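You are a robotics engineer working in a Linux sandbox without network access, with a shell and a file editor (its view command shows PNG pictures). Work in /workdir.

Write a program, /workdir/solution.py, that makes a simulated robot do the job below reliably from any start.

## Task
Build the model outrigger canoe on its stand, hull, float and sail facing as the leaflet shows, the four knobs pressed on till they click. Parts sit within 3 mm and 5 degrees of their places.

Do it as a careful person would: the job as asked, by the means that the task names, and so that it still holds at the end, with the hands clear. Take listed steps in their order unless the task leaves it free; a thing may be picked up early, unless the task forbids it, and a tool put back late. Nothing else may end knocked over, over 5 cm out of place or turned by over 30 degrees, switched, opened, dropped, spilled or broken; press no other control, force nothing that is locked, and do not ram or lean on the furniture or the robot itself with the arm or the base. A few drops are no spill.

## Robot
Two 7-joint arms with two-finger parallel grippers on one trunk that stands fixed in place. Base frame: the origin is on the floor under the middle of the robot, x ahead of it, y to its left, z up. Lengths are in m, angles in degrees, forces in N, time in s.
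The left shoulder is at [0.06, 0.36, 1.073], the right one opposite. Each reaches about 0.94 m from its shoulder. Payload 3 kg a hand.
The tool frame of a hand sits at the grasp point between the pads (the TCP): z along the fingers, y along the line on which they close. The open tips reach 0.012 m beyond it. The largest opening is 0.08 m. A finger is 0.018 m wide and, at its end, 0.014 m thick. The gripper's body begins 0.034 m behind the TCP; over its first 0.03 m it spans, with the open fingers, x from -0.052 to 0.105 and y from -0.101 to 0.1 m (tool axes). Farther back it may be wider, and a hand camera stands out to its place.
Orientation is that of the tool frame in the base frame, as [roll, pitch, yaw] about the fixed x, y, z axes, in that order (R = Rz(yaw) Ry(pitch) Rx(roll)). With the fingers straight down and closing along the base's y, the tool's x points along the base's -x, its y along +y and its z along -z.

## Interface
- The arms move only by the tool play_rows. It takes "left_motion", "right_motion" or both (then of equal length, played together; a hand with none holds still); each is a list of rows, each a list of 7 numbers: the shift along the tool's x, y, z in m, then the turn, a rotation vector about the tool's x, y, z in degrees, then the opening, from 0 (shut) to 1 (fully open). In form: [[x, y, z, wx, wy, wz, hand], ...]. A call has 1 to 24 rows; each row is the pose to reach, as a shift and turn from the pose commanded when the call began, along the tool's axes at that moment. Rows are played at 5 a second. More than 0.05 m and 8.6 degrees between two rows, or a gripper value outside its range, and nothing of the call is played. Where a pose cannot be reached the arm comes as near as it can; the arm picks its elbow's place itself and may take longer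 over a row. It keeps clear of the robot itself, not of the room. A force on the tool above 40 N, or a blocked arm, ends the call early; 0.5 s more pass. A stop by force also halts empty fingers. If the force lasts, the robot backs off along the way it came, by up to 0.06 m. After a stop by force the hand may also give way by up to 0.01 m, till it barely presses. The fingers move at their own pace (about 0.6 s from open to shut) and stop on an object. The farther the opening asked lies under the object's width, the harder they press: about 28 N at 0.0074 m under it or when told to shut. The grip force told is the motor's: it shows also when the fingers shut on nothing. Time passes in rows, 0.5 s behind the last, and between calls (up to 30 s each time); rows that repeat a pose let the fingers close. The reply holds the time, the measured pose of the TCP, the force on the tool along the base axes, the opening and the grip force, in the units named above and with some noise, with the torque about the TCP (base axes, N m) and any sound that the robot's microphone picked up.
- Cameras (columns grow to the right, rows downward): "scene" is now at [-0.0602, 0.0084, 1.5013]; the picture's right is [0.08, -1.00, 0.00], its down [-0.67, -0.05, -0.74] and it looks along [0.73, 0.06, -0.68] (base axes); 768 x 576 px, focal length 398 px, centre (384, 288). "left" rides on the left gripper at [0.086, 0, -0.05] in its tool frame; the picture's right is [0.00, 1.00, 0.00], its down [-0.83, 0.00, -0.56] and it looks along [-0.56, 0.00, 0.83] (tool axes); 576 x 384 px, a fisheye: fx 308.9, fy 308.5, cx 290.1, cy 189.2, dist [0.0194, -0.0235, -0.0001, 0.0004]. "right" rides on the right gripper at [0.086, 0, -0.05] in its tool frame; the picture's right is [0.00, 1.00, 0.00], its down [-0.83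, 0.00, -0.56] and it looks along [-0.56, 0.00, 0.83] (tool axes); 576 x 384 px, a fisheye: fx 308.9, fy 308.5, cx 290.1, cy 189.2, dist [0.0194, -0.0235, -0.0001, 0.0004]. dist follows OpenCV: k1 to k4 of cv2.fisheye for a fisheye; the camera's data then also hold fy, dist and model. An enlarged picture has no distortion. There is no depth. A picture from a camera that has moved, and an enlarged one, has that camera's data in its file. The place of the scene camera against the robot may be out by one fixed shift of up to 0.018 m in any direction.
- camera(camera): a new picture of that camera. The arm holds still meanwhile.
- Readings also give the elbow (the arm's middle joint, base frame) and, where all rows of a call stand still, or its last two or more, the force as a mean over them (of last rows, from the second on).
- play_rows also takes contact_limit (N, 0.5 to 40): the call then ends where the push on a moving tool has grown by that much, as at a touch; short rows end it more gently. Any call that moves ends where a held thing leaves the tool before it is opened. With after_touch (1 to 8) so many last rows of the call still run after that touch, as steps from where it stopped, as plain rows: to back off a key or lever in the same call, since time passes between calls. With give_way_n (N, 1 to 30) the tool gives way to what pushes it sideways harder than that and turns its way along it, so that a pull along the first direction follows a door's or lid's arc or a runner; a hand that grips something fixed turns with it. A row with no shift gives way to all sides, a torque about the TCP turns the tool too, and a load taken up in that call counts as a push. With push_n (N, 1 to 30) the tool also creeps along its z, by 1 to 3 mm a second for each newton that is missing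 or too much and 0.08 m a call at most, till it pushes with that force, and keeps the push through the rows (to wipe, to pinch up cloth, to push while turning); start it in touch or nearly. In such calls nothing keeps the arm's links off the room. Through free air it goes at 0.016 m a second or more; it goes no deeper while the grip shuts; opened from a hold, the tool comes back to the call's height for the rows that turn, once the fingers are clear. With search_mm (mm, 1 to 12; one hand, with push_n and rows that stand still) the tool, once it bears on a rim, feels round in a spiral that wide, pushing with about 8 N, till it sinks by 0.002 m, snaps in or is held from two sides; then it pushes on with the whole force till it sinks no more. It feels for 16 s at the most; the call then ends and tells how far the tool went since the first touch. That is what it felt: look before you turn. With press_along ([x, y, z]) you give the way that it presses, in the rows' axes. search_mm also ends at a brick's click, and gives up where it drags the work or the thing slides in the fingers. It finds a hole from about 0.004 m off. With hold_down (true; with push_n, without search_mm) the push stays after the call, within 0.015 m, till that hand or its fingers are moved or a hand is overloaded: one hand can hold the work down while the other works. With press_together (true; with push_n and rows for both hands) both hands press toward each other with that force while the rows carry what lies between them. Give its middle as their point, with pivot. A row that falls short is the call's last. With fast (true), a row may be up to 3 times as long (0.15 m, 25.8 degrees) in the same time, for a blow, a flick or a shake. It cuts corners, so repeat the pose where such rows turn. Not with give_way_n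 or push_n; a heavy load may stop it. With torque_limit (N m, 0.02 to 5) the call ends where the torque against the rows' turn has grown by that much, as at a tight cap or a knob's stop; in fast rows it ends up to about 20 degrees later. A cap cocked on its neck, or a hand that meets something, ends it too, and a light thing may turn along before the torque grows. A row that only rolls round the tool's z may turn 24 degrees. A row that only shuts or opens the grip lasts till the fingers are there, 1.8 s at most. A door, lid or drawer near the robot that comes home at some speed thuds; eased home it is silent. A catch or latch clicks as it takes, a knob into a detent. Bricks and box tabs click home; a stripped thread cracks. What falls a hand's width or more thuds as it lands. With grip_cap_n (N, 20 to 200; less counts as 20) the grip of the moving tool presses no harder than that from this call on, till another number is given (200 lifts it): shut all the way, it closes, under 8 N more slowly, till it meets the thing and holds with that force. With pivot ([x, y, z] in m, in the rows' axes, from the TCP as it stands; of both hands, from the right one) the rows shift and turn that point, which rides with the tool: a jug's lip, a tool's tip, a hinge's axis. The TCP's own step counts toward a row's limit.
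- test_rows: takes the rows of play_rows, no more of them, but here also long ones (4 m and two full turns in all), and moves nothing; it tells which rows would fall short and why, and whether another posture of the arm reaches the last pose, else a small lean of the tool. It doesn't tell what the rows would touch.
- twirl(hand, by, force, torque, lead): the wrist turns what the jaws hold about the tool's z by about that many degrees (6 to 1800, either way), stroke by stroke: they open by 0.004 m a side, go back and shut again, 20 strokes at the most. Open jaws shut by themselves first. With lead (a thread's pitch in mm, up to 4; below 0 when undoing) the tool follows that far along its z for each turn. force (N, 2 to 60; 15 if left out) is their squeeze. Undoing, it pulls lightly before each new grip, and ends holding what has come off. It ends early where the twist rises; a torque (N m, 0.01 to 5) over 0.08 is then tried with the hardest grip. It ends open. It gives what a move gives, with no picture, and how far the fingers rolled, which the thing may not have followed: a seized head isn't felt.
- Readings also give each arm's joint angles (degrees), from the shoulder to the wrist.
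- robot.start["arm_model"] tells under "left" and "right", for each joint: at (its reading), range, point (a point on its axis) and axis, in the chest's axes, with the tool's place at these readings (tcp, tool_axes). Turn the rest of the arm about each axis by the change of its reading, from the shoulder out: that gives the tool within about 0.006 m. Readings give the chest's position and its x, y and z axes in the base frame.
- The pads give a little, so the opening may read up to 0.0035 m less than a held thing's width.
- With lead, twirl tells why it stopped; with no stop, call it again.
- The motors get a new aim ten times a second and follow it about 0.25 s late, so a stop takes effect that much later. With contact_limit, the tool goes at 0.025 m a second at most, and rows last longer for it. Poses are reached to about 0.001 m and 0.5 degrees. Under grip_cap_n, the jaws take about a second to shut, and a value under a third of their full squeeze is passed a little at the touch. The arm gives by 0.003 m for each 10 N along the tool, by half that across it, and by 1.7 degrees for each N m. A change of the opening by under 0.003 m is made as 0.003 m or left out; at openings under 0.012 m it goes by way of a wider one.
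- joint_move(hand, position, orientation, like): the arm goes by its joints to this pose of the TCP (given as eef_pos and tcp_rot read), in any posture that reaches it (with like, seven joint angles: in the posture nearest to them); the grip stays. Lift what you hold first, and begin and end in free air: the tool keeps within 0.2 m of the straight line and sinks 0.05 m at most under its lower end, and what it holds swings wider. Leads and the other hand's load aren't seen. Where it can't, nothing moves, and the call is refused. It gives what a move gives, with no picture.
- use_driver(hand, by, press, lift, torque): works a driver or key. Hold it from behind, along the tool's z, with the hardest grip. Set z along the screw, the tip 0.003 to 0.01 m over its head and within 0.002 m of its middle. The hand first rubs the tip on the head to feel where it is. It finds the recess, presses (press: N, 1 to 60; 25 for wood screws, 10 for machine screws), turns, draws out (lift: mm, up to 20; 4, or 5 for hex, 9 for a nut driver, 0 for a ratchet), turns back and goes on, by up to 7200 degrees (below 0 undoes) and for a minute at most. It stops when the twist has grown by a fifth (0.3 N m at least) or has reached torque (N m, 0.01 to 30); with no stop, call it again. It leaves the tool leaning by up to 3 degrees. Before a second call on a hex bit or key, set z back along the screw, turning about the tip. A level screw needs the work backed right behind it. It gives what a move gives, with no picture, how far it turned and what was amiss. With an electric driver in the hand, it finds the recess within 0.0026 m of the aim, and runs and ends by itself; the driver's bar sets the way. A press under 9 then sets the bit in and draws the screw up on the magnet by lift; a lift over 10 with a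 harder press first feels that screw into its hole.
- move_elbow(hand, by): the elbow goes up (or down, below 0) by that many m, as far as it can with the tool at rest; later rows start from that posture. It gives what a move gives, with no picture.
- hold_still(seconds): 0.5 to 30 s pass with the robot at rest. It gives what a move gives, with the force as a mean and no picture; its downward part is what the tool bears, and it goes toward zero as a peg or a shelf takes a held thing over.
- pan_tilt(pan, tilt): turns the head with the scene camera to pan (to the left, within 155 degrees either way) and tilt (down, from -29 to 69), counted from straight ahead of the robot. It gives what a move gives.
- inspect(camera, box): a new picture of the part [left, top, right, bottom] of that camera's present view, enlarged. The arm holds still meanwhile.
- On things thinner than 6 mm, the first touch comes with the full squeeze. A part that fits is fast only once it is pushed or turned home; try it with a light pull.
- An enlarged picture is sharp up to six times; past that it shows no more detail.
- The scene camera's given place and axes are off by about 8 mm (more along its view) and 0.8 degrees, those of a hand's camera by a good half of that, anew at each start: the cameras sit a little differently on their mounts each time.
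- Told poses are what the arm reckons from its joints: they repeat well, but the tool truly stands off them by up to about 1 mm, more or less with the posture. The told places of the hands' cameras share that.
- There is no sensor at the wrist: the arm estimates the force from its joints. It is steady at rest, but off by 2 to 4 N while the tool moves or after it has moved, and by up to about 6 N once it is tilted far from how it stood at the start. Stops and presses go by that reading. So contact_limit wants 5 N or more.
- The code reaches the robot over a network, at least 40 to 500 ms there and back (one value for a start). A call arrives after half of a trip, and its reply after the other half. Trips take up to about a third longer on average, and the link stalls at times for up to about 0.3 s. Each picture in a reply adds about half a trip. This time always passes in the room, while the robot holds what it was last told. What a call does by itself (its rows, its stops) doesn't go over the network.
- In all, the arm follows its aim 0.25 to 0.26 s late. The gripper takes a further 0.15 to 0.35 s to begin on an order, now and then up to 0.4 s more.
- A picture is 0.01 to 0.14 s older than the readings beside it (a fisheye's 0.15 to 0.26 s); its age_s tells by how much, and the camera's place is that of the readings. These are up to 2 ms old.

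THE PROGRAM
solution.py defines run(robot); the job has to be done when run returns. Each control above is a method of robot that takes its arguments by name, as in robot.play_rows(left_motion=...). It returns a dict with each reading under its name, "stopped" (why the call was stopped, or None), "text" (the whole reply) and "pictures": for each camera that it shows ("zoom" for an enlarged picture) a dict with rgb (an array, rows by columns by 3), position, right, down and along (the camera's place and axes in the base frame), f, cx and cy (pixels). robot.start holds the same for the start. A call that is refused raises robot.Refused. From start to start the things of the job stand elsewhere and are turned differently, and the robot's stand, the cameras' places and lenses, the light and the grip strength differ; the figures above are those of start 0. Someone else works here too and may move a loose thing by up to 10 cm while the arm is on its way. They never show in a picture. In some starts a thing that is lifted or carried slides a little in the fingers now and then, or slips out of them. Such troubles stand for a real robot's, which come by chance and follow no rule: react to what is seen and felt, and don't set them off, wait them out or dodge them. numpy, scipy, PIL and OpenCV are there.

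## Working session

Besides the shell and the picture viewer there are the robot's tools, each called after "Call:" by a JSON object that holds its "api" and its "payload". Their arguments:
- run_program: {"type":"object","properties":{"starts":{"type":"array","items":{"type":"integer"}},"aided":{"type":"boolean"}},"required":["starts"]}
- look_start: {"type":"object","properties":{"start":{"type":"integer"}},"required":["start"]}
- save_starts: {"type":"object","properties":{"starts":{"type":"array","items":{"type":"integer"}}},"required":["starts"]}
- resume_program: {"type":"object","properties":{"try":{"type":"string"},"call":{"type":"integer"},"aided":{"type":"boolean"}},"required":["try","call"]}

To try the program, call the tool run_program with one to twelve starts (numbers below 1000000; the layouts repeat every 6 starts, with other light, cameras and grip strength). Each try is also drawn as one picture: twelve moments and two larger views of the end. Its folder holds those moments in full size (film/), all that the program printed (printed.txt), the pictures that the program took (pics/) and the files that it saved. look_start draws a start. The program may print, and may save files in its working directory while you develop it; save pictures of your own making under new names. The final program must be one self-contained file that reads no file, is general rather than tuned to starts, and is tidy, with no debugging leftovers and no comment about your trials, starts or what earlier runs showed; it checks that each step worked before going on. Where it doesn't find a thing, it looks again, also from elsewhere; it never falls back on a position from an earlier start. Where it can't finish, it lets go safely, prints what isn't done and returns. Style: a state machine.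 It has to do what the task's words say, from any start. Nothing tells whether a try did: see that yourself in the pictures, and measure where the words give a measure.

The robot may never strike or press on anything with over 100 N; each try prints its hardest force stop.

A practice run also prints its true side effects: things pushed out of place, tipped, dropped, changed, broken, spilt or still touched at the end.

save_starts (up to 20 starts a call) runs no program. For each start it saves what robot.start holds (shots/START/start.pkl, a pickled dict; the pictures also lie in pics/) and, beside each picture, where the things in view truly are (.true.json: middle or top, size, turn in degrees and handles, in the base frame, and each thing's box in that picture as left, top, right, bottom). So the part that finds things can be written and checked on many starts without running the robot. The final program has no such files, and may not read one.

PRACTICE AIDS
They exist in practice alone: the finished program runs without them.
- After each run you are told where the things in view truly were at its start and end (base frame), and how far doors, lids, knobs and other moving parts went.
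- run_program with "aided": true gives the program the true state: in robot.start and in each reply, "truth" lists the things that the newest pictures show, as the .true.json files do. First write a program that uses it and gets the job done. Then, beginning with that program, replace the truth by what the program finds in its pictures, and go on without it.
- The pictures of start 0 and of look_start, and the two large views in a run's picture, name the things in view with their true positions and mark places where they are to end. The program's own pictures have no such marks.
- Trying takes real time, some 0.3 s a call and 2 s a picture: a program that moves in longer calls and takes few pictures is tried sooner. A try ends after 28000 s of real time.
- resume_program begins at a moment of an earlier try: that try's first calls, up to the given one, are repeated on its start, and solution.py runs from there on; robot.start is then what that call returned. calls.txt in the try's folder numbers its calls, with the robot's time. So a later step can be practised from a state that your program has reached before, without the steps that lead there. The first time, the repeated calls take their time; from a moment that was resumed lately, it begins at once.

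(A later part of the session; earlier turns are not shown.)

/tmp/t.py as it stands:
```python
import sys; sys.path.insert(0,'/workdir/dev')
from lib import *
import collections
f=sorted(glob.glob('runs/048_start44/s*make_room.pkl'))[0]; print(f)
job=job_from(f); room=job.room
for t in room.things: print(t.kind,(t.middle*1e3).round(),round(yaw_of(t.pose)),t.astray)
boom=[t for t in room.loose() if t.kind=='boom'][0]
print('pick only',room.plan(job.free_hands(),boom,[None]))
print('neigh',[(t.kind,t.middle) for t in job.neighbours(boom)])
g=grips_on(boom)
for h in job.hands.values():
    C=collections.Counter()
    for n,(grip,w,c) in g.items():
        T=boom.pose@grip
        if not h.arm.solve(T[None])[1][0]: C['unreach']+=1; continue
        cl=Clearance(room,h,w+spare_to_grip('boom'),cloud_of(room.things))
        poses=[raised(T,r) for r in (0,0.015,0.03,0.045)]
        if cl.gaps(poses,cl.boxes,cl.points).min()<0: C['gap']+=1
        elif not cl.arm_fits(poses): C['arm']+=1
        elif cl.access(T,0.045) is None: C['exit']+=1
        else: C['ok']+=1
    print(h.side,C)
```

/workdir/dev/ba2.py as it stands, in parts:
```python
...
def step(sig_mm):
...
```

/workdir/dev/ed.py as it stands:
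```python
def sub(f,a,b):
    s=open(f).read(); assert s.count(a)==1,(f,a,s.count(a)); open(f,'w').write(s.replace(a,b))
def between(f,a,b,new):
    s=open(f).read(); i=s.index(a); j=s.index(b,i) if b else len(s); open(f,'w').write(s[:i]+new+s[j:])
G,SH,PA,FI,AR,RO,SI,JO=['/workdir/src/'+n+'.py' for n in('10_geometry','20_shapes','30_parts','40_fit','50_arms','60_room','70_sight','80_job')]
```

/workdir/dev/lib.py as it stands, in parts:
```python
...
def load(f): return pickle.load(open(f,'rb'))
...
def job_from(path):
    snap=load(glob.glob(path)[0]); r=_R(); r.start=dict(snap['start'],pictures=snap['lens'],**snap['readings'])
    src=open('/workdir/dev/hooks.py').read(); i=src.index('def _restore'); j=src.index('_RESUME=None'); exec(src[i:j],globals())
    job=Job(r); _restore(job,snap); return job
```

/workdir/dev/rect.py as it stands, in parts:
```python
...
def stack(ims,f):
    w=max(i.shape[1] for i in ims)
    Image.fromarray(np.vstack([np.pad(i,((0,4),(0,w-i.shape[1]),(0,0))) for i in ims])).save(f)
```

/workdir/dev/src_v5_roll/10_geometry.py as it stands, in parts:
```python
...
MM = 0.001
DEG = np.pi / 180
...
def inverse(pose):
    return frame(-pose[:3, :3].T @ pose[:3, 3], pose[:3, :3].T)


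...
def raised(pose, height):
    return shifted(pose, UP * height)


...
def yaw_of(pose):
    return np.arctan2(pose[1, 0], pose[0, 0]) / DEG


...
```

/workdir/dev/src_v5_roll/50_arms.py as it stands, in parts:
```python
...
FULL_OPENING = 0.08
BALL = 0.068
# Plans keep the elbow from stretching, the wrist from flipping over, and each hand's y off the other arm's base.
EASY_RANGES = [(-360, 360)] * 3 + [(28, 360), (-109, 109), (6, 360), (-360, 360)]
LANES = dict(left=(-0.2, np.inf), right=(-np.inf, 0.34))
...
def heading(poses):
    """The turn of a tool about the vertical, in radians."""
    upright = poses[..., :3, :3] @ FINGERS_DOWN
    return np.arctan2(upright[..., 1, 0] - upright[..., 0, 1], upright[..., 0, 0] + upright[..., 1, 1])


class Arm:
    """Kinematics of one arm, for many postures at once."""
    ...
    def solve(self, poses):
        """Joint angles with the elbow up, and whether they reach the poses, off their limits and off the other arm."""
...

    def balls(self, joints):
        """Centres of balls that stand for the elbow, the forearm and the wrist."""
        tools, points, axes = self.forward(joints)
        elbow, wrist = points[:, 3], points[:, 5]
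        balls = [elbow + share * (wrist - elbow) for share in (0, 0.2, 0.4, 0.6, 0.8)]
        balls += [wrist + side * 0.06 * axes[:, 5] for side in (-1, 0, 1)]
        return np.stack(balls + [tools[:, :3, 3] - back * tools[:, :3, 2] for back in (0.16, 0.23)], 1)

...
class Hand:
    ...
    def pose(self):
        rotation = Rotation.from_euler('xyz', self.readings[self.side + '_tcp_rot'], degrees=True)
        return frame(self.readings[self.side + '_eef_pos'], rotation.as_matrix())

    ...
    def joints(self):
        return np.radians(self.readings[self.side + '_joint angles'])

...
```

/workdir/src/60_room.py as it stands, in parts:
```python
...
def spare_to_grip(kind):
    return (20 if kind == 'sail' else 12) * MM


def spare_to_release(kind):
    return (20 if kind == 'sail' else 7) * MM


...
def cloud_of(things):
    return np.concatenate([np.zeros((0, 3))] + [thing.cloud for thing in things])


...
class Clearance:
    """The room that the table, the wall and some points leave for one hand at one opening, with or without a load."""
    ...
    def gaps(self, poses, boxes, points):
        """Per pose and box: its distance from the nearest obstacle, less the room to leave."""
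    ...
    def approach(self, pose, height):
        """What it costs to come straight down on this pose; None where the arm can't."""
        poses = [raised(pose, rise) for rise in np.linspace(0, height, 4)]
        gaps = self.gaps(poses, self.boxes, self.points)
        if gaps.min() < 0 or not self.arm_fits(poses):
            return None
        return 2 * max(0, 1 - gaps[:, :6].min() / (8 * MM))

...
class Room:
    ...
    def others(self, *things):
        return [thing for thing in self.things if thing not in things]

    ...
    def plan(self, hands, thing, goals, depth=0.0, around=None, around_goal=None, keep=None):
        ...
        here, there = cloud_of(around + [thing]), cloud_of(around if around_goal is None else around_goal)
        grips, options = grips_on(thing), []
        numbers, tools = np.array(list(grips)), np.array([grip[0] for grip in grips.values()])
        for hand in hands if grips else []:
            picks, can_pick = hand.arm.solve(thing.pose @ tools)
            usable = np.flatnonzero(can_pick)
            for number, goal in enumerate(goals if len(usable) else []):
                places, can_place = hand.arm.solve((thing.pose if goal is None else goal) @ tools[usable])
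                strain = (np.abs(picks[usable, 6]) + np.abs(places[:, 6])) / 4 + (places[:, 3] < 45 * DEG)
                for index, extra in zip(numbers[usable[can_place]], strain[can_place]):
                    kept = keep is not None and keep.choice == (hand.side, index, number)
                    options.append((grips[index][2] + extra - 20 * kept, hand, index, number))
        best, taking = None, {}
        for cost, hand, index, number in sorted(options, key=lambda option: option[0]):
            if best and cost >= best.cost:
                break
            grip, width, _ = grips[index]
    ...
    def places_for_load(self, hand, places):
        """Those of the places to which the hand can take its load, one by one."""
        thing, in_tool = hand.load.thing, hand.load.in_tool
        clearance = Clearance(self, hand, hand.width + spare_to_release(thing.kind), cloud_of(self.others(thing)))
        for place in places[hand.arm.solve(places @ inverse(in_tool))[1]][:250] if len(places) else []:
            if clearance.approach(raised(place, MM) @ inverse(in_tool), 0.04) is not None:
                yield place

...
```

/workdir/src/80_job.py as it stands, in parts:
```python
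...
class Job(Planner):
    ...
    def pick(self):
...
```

```bash
cd /workdir && grep -A12 "== pick stern boom" runs/044_start38/log.txt | cut -c1-150; cat >> /tmp/t.py <<'EOF'
h=job.hands['right']; rows=[]
for n,(grip,w,c) in g.items():
    T=boom.pose@grip; j,ok=h.arm.solve(T[None])
    cl=Clearance(room,h,w+spare_to_grip('boom'),cloud_of(room.things)); poses=[raised(T,r) for r in (0,0.015,0.03,0.045)]
    gp=cl.gaps(poses,cl.boxes,cl.points)
    rows.append((gp.min(),ok[0],(T[:3,3]*1e3).round(),round(heading(T)/DEG),T[:3,2].round(2),np.degrees(j[0]).round(),gp.min(0).argmin()))
for r in sorted(rows,key=lambda r:-r[0])[:8]: print(r)
for r in [r for r in sorted(rows,key=lambda r:-r[0]) if r[1]][:8]: print(r)
for f in ('runs/044_start38/s04*pick.pkl',):
    for p in sorted(glob.glob(f)):
        j=job_from(p); print(p,j.step.name,[(t.kind,(t.middle*1e3).round(),round(yaw_of(t.pose),1)) for t in j.room.things if t.kind in('sail','holder','boom')])
EOF
python3 /tmp/t.py | tail -22; sed -n 38,52p src/60_room.py
```

```text
== pick stern boom (call 449, 181s cpu)
c450 810.1 play_rows r 6  [ 676.6 -143.6  962.7] yaw 5 F [-0.7  2.1  1.3] w 26.0 g 0 j3 -11 j7 20 ey -0.28 
c451 812.2 play_rows r 6  [ 770.  -175.1  871.3] yaw 6 F [1.5 1.5 1.7] w 26.0 g 0 j3 -7 j7 10 ey -0.27 
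c452 813.5 play_rows r 2  [ 769.  -175.2  800.9] yaw 6 F [1.2 0.  0.7] w 26.0 g 0 j3 -6 j7 10 ey -0.27 
c454 view 86 right f=536
   fit boom q 0.92 p 0.93 c 0.99 n 142 d [-4.1   0.04  0.03  0.   -0.03  0.12] at [ 827.4 -168.   739.9] 6.4 [-0. -0.]
c455 816.7 play_rows r 1  [ 765.2 -174.5  781.3] yaw 7 F [0.2 0.6 0.6] w 26.0 g 0 j3 -6 j7 10 ey -0.27 
c457 view 87 right f=504
   fit boom q 0.91 p 0.91 c 0.95 n 124 d [-1.41 -0.26  0.69  0.   -0.03 -0.01] at [ 825.9 -168.3  740.6] 6.4 [-0.1 -0. ]
c458 819.6 play_rows r 2  [ 763.9 -175.7  768.4] yaw 6 F [0.5 1.1 2.2] w 26.0 g 0 j3 -6 j7 10 ey -0.26 
c459 820.8 play_rows r 2  [ 764.2 -174.7  756.5] yaw 7 F [0.4 1.6 2.7] w 26.0 g 0 j3 -6 j7 10 ey -0.26 
c460 822.3 play_rows r 2  [ 764.1 -174.6  756.5] yaw 7 F [0.4 1.4 2.5] w 13.2 g 39 j3 -6 j7 10 ey -0.26 
c461 823.7 play_rows r 3  [ 764.3 -175.1  777.1] yaw 7 F [0.8 1.9 0.1] w 13.2 g 39 j3 -7 j7 10 ey -0.26 
neigh []
left Counter({'unreach': 198})
right Counter({'unreach': 121, 'gap': 77})
(np.float64(0.0006998729416319078), np.False_, array([ 780., -174.,  756.]), -174, array([ 0.53,  0.06, -0.85]), array([   9.,   55.,    0.,   92.,  -55.,   10., -123.]), np.int64(6))
(np.float64(0.0006998489162130312), np.False_, array([ 769., -176.,  756.]), 6, array([ 0.4 ,  0.04, -0.91]), array([ 13.,  53.,   0.,  96., -20.,  10.,  26.]), np.int64(9))
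(np.float64(0.0006998489162130312), np.False_, array([ 769., -176.,  756.]), -174, array([ 0.4 ,  0.04, -0.91]), array([  13.,   53.,    0.,   96.,  -20.,   10., -154.]), np.int64(6))
(np.float64(-0.0010063432594258044), np.True_, array([ 770., -175.,  755.]), 6, array([ 0.27,  0.03, -0.96]), array([14., 53.,  0., 91., -7., 20., 14.]), np.int64(1))
(np.float64(-0.0010063432594258044), np.True_, array([ 770., -175.,  755.]), -174, array([ 0.27,  0.03, -0.96]), array([  15.,   53.,    0.,   91.,   -7.,   20., -166.]), np.int64(1))
(np.float64(-0.002270298787433225), np.False_, array([ 791., -173.,  756.]), -174, array([ 0.64,  0.07, -0.77]), array([  8.,  59.,   0.,  81., -96.,  10., -82.]), np.int64(0))
(np.float64(-0.0025026874327318187), np.False_, array([ 768., -176.,  756.]), -174, array([ 0.53,  0.06, -0.85]), array([   9.,   54.,    0.,   93.,  -62.,   10., -116.]), np.int64(1))
(np.float64(-0.003), np.True_, array([ 771., -175.,  753.]), 6, array([ 0., -0., -1.]), array([15., 59.,  0., 75.,  0., 46.,  8.]), np.int64(0))
(np.float64(-0.0010063432594258044), np.True_, array([ 770., -175.,  755.]), 6, array([ 0.27,  0.03, -0.96]), array([14., 53.,  0., 91., -7., 20., 14.]), np.int64(1))
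(np.float64(-0.0010063432594258044), np.True_, array([ 770., -175.,  755.]), -174, array([ 0.27,  0.03, -0.96]), array([  15.,   53.,    0.,   91.,   -7.,   20., -166.]), np.int64(1))
(np.float64(-0.003), np.True_, array([ 771., -175.,  753.]), 6, array([ 0., -0., -1.]), array([15., 59.,  0., 75.,  0., 46.,  8.]), np.int64(0))
(np.float64(-0.003), np.True_, array([ 772., -175.,  755.]), 6, array([-0.14, -0.02, -0.99]), array([14., 64.,  0., 63.,  1., 61.,  7.]), np.int64(0))
(np.float64(-0.003), np.True_, array([ 770., -175.,  755.]), 6, array([ 0.14,  0.02, -0.99]), array([15., 55.,  0., 84., -2., 33., 10.]), np.int64(0))
(np.float64(-0.003), np.True_, array([ 773., -175.,  755.]), 6, array([-0.27, -0.03, -0.96]), array([14., 76.,  0., 40.,  2., 80.,  7.]), np.int64(0))
(np.float64(-0.003), np.True_, array([ 771., -175.,  753.]), -174, array([ 0., -0., -1.]), array([  15.,   59.,    0.,   75.,    0.,   46., -172.]), np.int64(0))
(np.float64(-0.003), np.True_, array([ 770., -175.,  755.]), -174, array([ 0.14,  0.02, -0.99]), array([  15.,   55.,    0.,   84.,   -2.,   33., -170.]), np.int64(0))
runs/044_start38/s0415_pick.pkl bow boom [('holder', array([ 803., -246.,  756.]), np.float64(-8.7)), ('sail', array([ 861., -255.,  859.]), np.float64(171.4)), ('boom', array([ 806., -116.,  745.]), np.float64(-1.8)), ('boom', array([ 831., -168.,  745.]), np.float64(6.3))]
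runs/044_start38/s0449_pick.pkl stern boom [('holder', array([ 803., -246.,  756.]), np.float64(-8.7)), ('sail', array([ 861., -255.,  859.]), np.float64(171.4)), ('boom', array([621.,  15., 808.]), np.float64(-1.3)), ('boom', array([ 831., -168.,  745.]), np.float64(6.3))]
runs/044_start38/s0481_pick.pkl bow knob of the hull [('holder', array([ 803., -246.,  756.]), np.float64(-8.7)), ('sail', array([ 861., -255.,  859.]), np.float64(171.4)), ('boom', array([622.,  14., 808.]), np.float64(-1.4)), ('boom', array([624., 130., 808.]), np.float64(-1.6))]
KIT = dict(stand=1, hull=1, leaflet=1, holder=1, sail=1, float=1, cover=2, seat=2, boom=2, knob=4)
TWISTS = dict(seat=(0, 180), boom=(0, 180), knob=range(0, 360, 30))

# Where the tool point goes in a part's frame (mm), the tool's yaw there, the width it grips and how poor that is.
GRIPS = dict(
    stand=[((0, FLOAT_Y, 31), yaw, 33, 0) for yaw in (0, 180)],
    hull=[((x, 0, 38), yaw, 48, abs(x) / 10) for x in (0, -15, 15) for yaw in (0, 180)],
    float=[((x, 0, 21.5), yaw, 24, abs(x) / 30) for x in (0, -15, 15, 28, -78, -88) for yaw in (0, 180)],
    cover=[((40, 0, 34), 0, 8, 0), ((40, 0, 34), 180, 8, 4), ((-39, 0, 13.5), 0, 41, 3), ((-39, 0, 13.5), 180, 41, 3)],
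    seat=[((0, 0, 24), yaw, 48, 0) for yaw in (0, 180)] + [((0, 0, 20), yaw, 22, 2) for yaw in (90, 270)],
    boom=[((x, 0, 13.5), yaw, 14, abs(x) / 25) for x in range(-60, 61, 12) for yaw in (0, 180)],
    knob=[((0, 0, 13.5), yaw, 16, 0) for yaw in range(0, 360, 30)],
    sail=[((0, 0, 212), yaw, 12, 0) for yaw in range(0, 360, 30)])
TILTS = (0, 8, -8, 16, -16, 24, -24, 32, 40)
```

```bash
cd /workdir && cat dev/sim.py; sed -n '/def boom_shape/,/return/p' src/30_parts.py
```

```text
"""sim.py first last [v] [drop=kind]: planning-only runs on real (0-5) and jittered (>=100) layouts; >=1000 with a moved thing"""
exec(open('/workdir/dev/lib.py').read())
snap=load('/workdir/runs/023_start0/s0214_pick.pkl')
RANGES=dict(stand=[(812,88,-90,22,18,13)],hull=[(648,57,-90,32,32,11)],holder=[(808,-250,180,35,40,30)],float=[(865,272,0,90,10,6)],
 cover=[(850,350,180,85,15,35),(810,455,0,90,18,40)],seat=[(660,335,-90,65,45,35),(740,385,-90,90,60,40)],boom=[(815,-92,0,60,28,12),(820,-155,0,45,18,10)],
 knob=[(640,-200,0,65,60,180),(660,-220,0,65,70,180),(690,-140,0,80,85,180),(730,-220,0,80,80,180)])
def layout(s):
    if s<100 or s>=1000:
        L=[Thing(k,p) for k,p in truth(1002+s%6)]
        sail=[t for t in L if t.kind=='sail'][0]
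        if not any(t.kind=='holder' for t in L):
            sail.pose=flat(0.861-0.059*.99,-0.255+0.009,0.7475,171); L.append(Thing('holder',raised(sail.pose,-0.0075)))
        if not any(t.kind=='leaflet' for t in L): L.append(Thing('leaflet',flat(1.045,0.025,0.74,-90)))
        return L
    r=np.random.default_rng(s)
    L=[Thing('leaflet',flat(1.045,0.025,0.74,-90))]
    for k,rs in RANGES.items():
        for x,y,a,dx,dy,da in rs:
            for n in range(300):
                u=r.uniform(-1,1,3); p=flat((x+u[0]*dx)*MM,(y+u[1]*dy)*MM,0.74,a+u[2]*da)@frame(-SHAPES[k].middle*[1,1,0])
                new=[Thing(k,p)]+([Thing('sail',raised(p,0.0075))] if k=='holder' else [])
                if cKDTree(cloud_of([t for t in L if t.kind!='sail'])[:,:2]).query(new[0].cloud[:,:2])[0].min()>(0.018 if k not in('stand',) else 0.002): break
            else: return layout(100+(s*7+1)%900)
            L+=new
    return L
def com(shape):
    v=np.array([ConvexHull(b[0]).volume for b in shape.blocks]); return v@np.array([b[0].mean(0) for b in shape.blocks])/v.sum()
def settle(shape,R):
    c=com(shape); E=shape.extremes-c; r=np.random.default_rng(0); h=lambda Rs:-(Rs[:,2]@E.T).min(1)
    for size in [0.03]*120+[0.01]*30+[0.002]*30:
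        Rs=Rotation.from_rotvec(r.normal(size=(60,3))*[size,size,0]).as_matrix()@R; Rs[0]=R; R=Rs[h(Rs).argmin()]
    return R
def fall(t,R,spread):
    """rest the thing on the table or the stand's plate near its xy"""
    R=settle(t.shape,R); others=J.room.others(t) if t in J.room.things else J.room.things; stand=J.room.the('stand')
    tree=cKDTree(cloud_of([o for o in J.world if o is not t and o.kind!='stand'])); m=t.middle.copy(); st=cKDTree(stand.cloud)
    for n in range(3000):
        p=frame(rotation=R); p[:3,3]=m-R@t.shape.middle+np.r_[RNG.normal(size=2)*(spread+n*1e-4),0]
        loc=carry(inverse(stand.pose),carry(p,com(t.shape))); on=np.all(np.abs(loc[:2])<[0.125,0.075])
        p[2,3]+=0.74+0.016*on-carry(p,t.shape.extremes)[:,2].min(); c=Thing(t.kind,p).cloud
        if c[:,0].min()>0.53 and tree.query(c)[0].min()>0.002 and (on or st.query(c)[0].min()>0.002): break
    t.pose=p
    if t.kind=='boom' and p[2,2]<0: t.pose=p@frame(2*t.shape.middle,turn('x',180))
    t.astray=bool(lean_of(t.pose)>3 or on or t.kind=='sail')
    if not t.astray: t.pose=flat(*t.pose[:2,3],0.74,yaw_of(t.pose))
    J.trace.append(f'<{t.kind} lean {lean_of(t.pose):.0f}{" ON" if on else ""} {(t.middle[:2]*1e3).round()}>')
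class Robot:
    class Refused(Exception): pass
    def __init__(s): s.start=dict(snap['start'],pictures=snap['lens'],**snap['readings'])
def setpose(h,p):
    h.readings[h.side+'_eef_pos']=p[:3,3]; h.readings[h.side+'_tcp_rot']=Rotation.from_matrix(p[:3,:3]).as_euler('xyz',degrees=True)
    if h.load: h.load.thing.pose=p@h.load.in_tool
def play(self,poses,**o):
    if not self.arm.solve(np.array(poses))[1].all(): J.notes.append('IK!'+J.state+' '+str(J.step and J.step.name)+' '+str((np.array(poses)[~self.arm.solve(np.array(poses))[1]][-1,:3,3]*1e3).round()))
    if self.load and J.drop_in is not None and J.state in('bring','put_down','hold_aside') and self.load.thing.kind==J.drop:
        J.drop_in-=len(poses)
        if J.drop_in<=0:
            setpose(self,poses[J.drop_in-1]); J.drop_in=None; self.readings[self.side+'_grip_width']=0; t=self.load.thing
            R=Rotation.random(random_state=RNG).as_matrix() if t.shape.radius<0.07 else t.pose[:3,:3]@turn('x',RNG.choice([-90,90]))
            fall(t,R,0.015); raise Dropped(t.kind+' dropped')
    setpose(self,poses[-1]); w=self.opening
    if w==0 and getattr(J,'closing',None) and len(poses)==2 and np.allclose(*poses): w=J.closing-0.001; J.closing=None
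    elif w==0 and self.load: w=self.load.width
    self.readings[self.side+'_grip_width']=w; self.readings[self.side+'_joint angles']=np.zeros(7)
    return dict(stopped=None,text='snap')
Hand.play=play; Hand.look=lambda *a,**k:type('V',(),dict(tint_at=lambda s,p:0))(); Hand.calibrate=lambda s:setattr(s,'trust',1)
def find(s,v,t,sp):
    if t.kind==J.move and s.state=='pick':
        J.move=None
        for n in range(300):
            a=RNG.uniform(0,6.28); d=RNG.uniform(0.03,0.1); p=shifted(t.pose,(d*np.cos(a),d*np.sin(a),0)); c=Thing(t.kind,p).cloud
            pts=cloud_of([o for o in J.world if o is not t]); pts=pts[pts[:,2]<c[:,2].max()+0.003]
            if c[:,0].min()>0.54 and cKDTree(pts[:,:2]).query(c[:,:2])[0].min()>0.008:
                t.pose=p; s.room.forget(t); J.trace.append(f'<moved {t.kind} {(t.middle[:2]*1e3).round()}>'); raise Lost('moved')
    return t.pose
Skills.see=find; Skills.find_load=Job.look_at_joint=lambda *a,**k:None
_ci=Skills.close_in
def ci(s,t,p):
    s.closing=p.width; w=t.pose@p.grip; s.trace.append(f'[{p.hand.side[0]} {np.degrees(np.arcsin(w[2,0])):.0f}/{np.degrees(np.arcsin(w[2,1])):.0f}]'); return _ci(s,t,p)
Skills.close_in=ci
_sd=Skills.set_down
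def sd(s,hand,places):
    t=hand.load.thing; _sd(s,hand,places)
    if t.astray or lean_of(t.pose)>1:
        s.trace.append(f'(let go lean {lean_of(t.pose):.0f} fall {t.corners[:,2].min()*1e3-740:.0f})'); fall(t,t.pose[:3,:3],0.001)
Skills.set_down=sd
def measure_table(room,views): room.front,room.right,room.left=0.525,-0.535,0.69
def take_stock(room,views,kinds): room.things+=[t for t in J.world if t not in room.things and t.kind in kinds and not t.astray]
def confirm(*a): pass
def leads(room,views,kind): return [t.middle for t in J.world if t not in room.things and t.kind==kind]
def recognise(room,views,kind):
    if len(views)<3: J.notes.append(f'{len(views)} views')
    return next(t for t in J.world if t not in room.things and t.kind==kind)
def say(*w): J.notes.append(' '.join(map(str,w)))
_src=[n for n,f in vars(Job).items() if callable(f)]
def _wrap(n):
    f=getattr(Job,n)
    def w(s):
        s.state=n
        if n in('pick','pick_aside','slide_stand','recover','hold_up'): s.trace.append(n.replace('pick','p')+':'+(s.thing.kind if s.thing and n[0]=='p' else ''))
        if n=='recover': s.patience-=8
        return f(s)
    setattr(Job,n,w)
for n in _src[_src.index('calibrate'):]:
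    if n!='set_aside': _wrap(n)
def plot(L,f='/workdir/pics/m.png'):
    im=np.full((500,1100,3),255,np.uint8)
    for t in L:
        for p in t.cloud: cv2.circle(im,(int((0.55-p[1])*1000),int((1.0-p[0])*1000)),1,(int(min(255,(p[2]-.74)*2500)),100,0 if not t.step else 255),-1)
    Image.fromarray(im).save(f)
if __name__=='__main__':
  opt=dict(a.split('=') for a in sys.argv[3:] if '=' in a); V='v' in sys.argv
  for s in range(int(sys.argv[1]),int(sys.argv[2])+1):
    RNG=np.random.default_rng(s); J=Job(Robot()); J.world=layout(s); J.notes=[]; J.trace=['']; t0=time.time()
    pick=lambda k:(opt[k].split(',')[s%len(opt[k].split(','))] if k in opt else None)
    J.drop,J.move=pick('drop'),pick('move'); J.drop_in=int(RNG.integers(1,30*KIT[J.drop])) if J.drop else None
    for side,h in J.hands.items(): setpose(h,tool_pose(REST[side]))
    J.run(); ok=any(n.startswith('The canoe is built') for n in J.notes)
    tr=J.trace if V else [t for i,t in enumerate(J.trace) if t.startswith(('p_a','slide','hold','<','(')) or J.trace[i-1].startswith('p_a')]
    print(s,'OK' if ok else 'FAIL',round(time.time()-t0),[n[:70] for n in dict.fromkeys(J.notes) if n!='The canoe is built.' and 'dropped' not in n and 'moved' not in n],' '.join(tr),flush=True)
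    if not ok and V: plot(J.world)
def boom_shape():
    shape = Shape()
    bar = shape.box(span(145.1), span(13.9), (0.1, 9.7), 'brown')
    for x in (-47.9, 47.9):
        shape.rim(at_height(circle(x, 0, 3.75), 9.7), UP, bar)
        shape.rim(at_height(circle(x, 0, 3.75), 0.1), -UP, bar)
    return shape.finish()
```

```bash
cd /workdir && cat > /tmp/e.py <<'EOF'
exec(open('/workdir/dev/ed.py').read())
sub(AR,"[(28, 360), (-109, 109), (6, 360), (-360, 360)]","[(28, 360), (-109, 109), (-360, 360), (-360, 360)]")
sub(AR,'''    def balls(self, joints):''','''    @staticmethod
    def strain(joints):
        """How awkward postures are: a twisted last joint, a stretched elbow, a wrist that is about to flip."""
        return np.abs(joints[:, 6]) / 4 + 0.5 * (joints[:, 3] < 45 * DEG) + 2 * (joints[:, 5] < 10 * DEG)

    def balls(self, joints):''')
sub(RO,"strain = (np.abs(picks[usable, 6]) + np.abs(places[:, 6])) / 4 + (places[:, 3] < 45 * DEG)","strain = Arm.strain(picks[usable]) + Arm.strain(places) + 0.5 * (places[:, 3] < 45 * DEG)")
sub(RO,"for x in range(-60, 61, 12) for yaw in (0, 180)],","for x in (-70, *range(-60, 61, 12), 70) for yaw in (0, 180)],")
sub(RO,'''        for place in places[hand.arm.solve(places @ inverse(in_tool))[1]][:250] if len(places) else []:
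            if clearance''','''        joints, reached = hand.arm.solve(places.reshape(-1, 4, 4) @ inverse(in_tool)) if len(places) else (None, [])
        for place in []:
            if clearance''')
EOF
sed -i '/^sub(RO,.....        for place in places\[hand/,$d' /tmp/e.py; python3 /tmp/e.py; sed -n '/def places_for_load/,/yield/p' src/60_room.py; grep -n "strain" src/*
```

```text
    def places_for_load(self, hand, places):
        """Those of the places to which the hand can take its load, one by one."""
        thing, in_tool = hand.load.thing, hand.load.in_tool
        clearance = Clearance(self, hand, hand.width + spare_to_release(thing.kind), cloud_of(self.others(thing)))
        joints, reached = hand.arm.solve(places.reshape(-1, 4, 4) @ inverse(in_tool)) if len(places) else (None, [])
        for place in []:
            if clearance.approach(raised(place, MM) @ inverse(in_tool), 0.04) is not None:
                yield place
src/50_arms.py:90:    def strain(joints):
src/60_room.py:368:                strain = Arm.strain(picks[usable]) + Arm.strain(places) + 0.5 * (places[:, 3] < 45 * DEG)
src/60_room.py:369:                for index, extra in zip(numbers[usable[can_place]], strain[can_place]):
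```

```bash
cd /workdir && cat > /tmp/e.py <<'EOF'
exec(open('/workdir/dev/ed.py').read())
between(AR,"    @staticmethod\n    def strain","    def balls(self","")
sub(AR,"BALL = 0.068\n","BALL = 0.068\nNEAR_FLIP = 10 * DEG\n")
sub(RO,"strain = Arm.strain(picks[usable]) + Arm.strain(places) + 0.5 * (places[:, 3] < 45 * DEG)\n",
"""ends = np.stack([picks[usable], places])
                strain = (np.abs(ends[..., 6]) / 4 + 2 * (ends[..., 5] < NEAR_FLIP)).sum(0) + (places[:, 3] < 45 * DEG)
""")
between(RO,"    def places_for_load","            if clearance.approach(raised(place, MM)",'''    def places_for_load(self, hand, places):
        """Those of the places to which the hand can take its load, one by one; those hard on the wrist come last."""
        if not len(places):
            return
        thing, in_tool = hand.load.thing, hand.load.in_tool
        clearance = Clearance(self, hand, hand.width + spare_to_release(thing.kind), cloud_of(self.others(thing)))
        joints, reached = hand.arm.solve(places @ inverse(in_tool))
        for place in places[reached][np.argsort(joints[reached, 5] < NEAR_FLIP, kind='stable')][:250]:
''')
EOF
python3 /tmp/e.py; export OMP_NUM_THREADS=1 OPENBLAS_NUM_THREADS=1; (python3 dev/sim.py 0 5 > /tmp/s1.txt 2>&1; python3 dev/sim.py 100 108 >> /tmp/s1.txt 2>&1) & python3 dev/sim.py 109 123 > /tmp/s2.txt 2>&1; wait; cut -c1-260 /tmp/s1.txt /tmp/s2.txt
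```

```text
Still running in the background as job /tmp/bash_jobs.1000/42a56b6093c1 (pid 11149).
```

```bash
cd /workdir; ls /tmp/bash_jobs.1000/42a56b6093c1; cut -c1-260 /tmp/s1.txt /tmp/s2.txt; wc -l src/*
```

```text
pid
rc
stderr
stdout
waiter
0 OK 77 [] slide_stand:
1 OK 91 [] slide_stand:
2 OK 87 [] p_aside:float [l 8/0] p_aside:knob [r 16/0] slide_stand:
3 OK 95 [] slide_stand:
4 OK 73 [] slide_stand:
5 OK 65 [] slide_stand:
100 OK 71 [] slide_stand:
101 OK 88 [] slide_stand:
102 OK 67 [] slide_stand: p_aside:cover [l -8/0]
103 OK 84 [] p_aside:knob [r 0/0] slide_stand:
104 OK 65 [] p_aside:float [l -8/0] slide_stand:
105 OK 83 [] p_aside:float [l 24/0] p_aside:seat [l 0/0] slide_stand:
106 OK 103 [] p_aside:cover [l 0/0] slide_stand:
107 OK 92 [] slide_stand:
108 OK 81 [] p_aside:float [l 24/0] p_aside:seat [l 0/0] slide_stand:
109 OK 99 [] p_aside:float [l -8/0] p_aside:knob [r 0/0] slide_stand:
110 OK 81 [] slide_stand:
111 OK 96 [] p_aside:float [l -16/0] slide_stand:
112 OK 66 [] p_aside:float [l 8/0] p_aside:seat [l 0/0] slide_stand:
113 OK 70 [] p_aside:float [l -16/0] slide_stand:
114 OK 70 [] slide_stand: p_aside:cover [l -8/0]
115 OK 80 [] p_aside:float [l -16/0] p_aside:seat [l 0/0] p_aside:seat [l 0/0] slide_stand:
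116 OK 76 [] p_aside:float [l -16/0] p_aside:seat [l 0/0] slide_stand:
117 OK 87 [] p_aside:float [l 16/0] p_aside:seat [l 0/0] slide_stand:
118 OK 69 [] p_aside:float [l -16/0] slide_stand:
119 OK 71 [] slide_stand:
120 OK 72 [] slide_stand:
121 OK 90 [] p_aside:cover [l 16/0] slide_stand:
122 OK 87 [] p_aside:float [l -8/0] slide_stand:
123 OK 74 [] p_aside:float [l -16/0] slide_stand:
    97 src/10_geometry.py
   147 src/20_shapes.py
   158 src/30_parts.py
   279 src/40_fit.py
   260 src/50_arms.py
   492 src/60_room.py
   225 src/70_sight.py
   673 src/80_job.py
  2331 total
```

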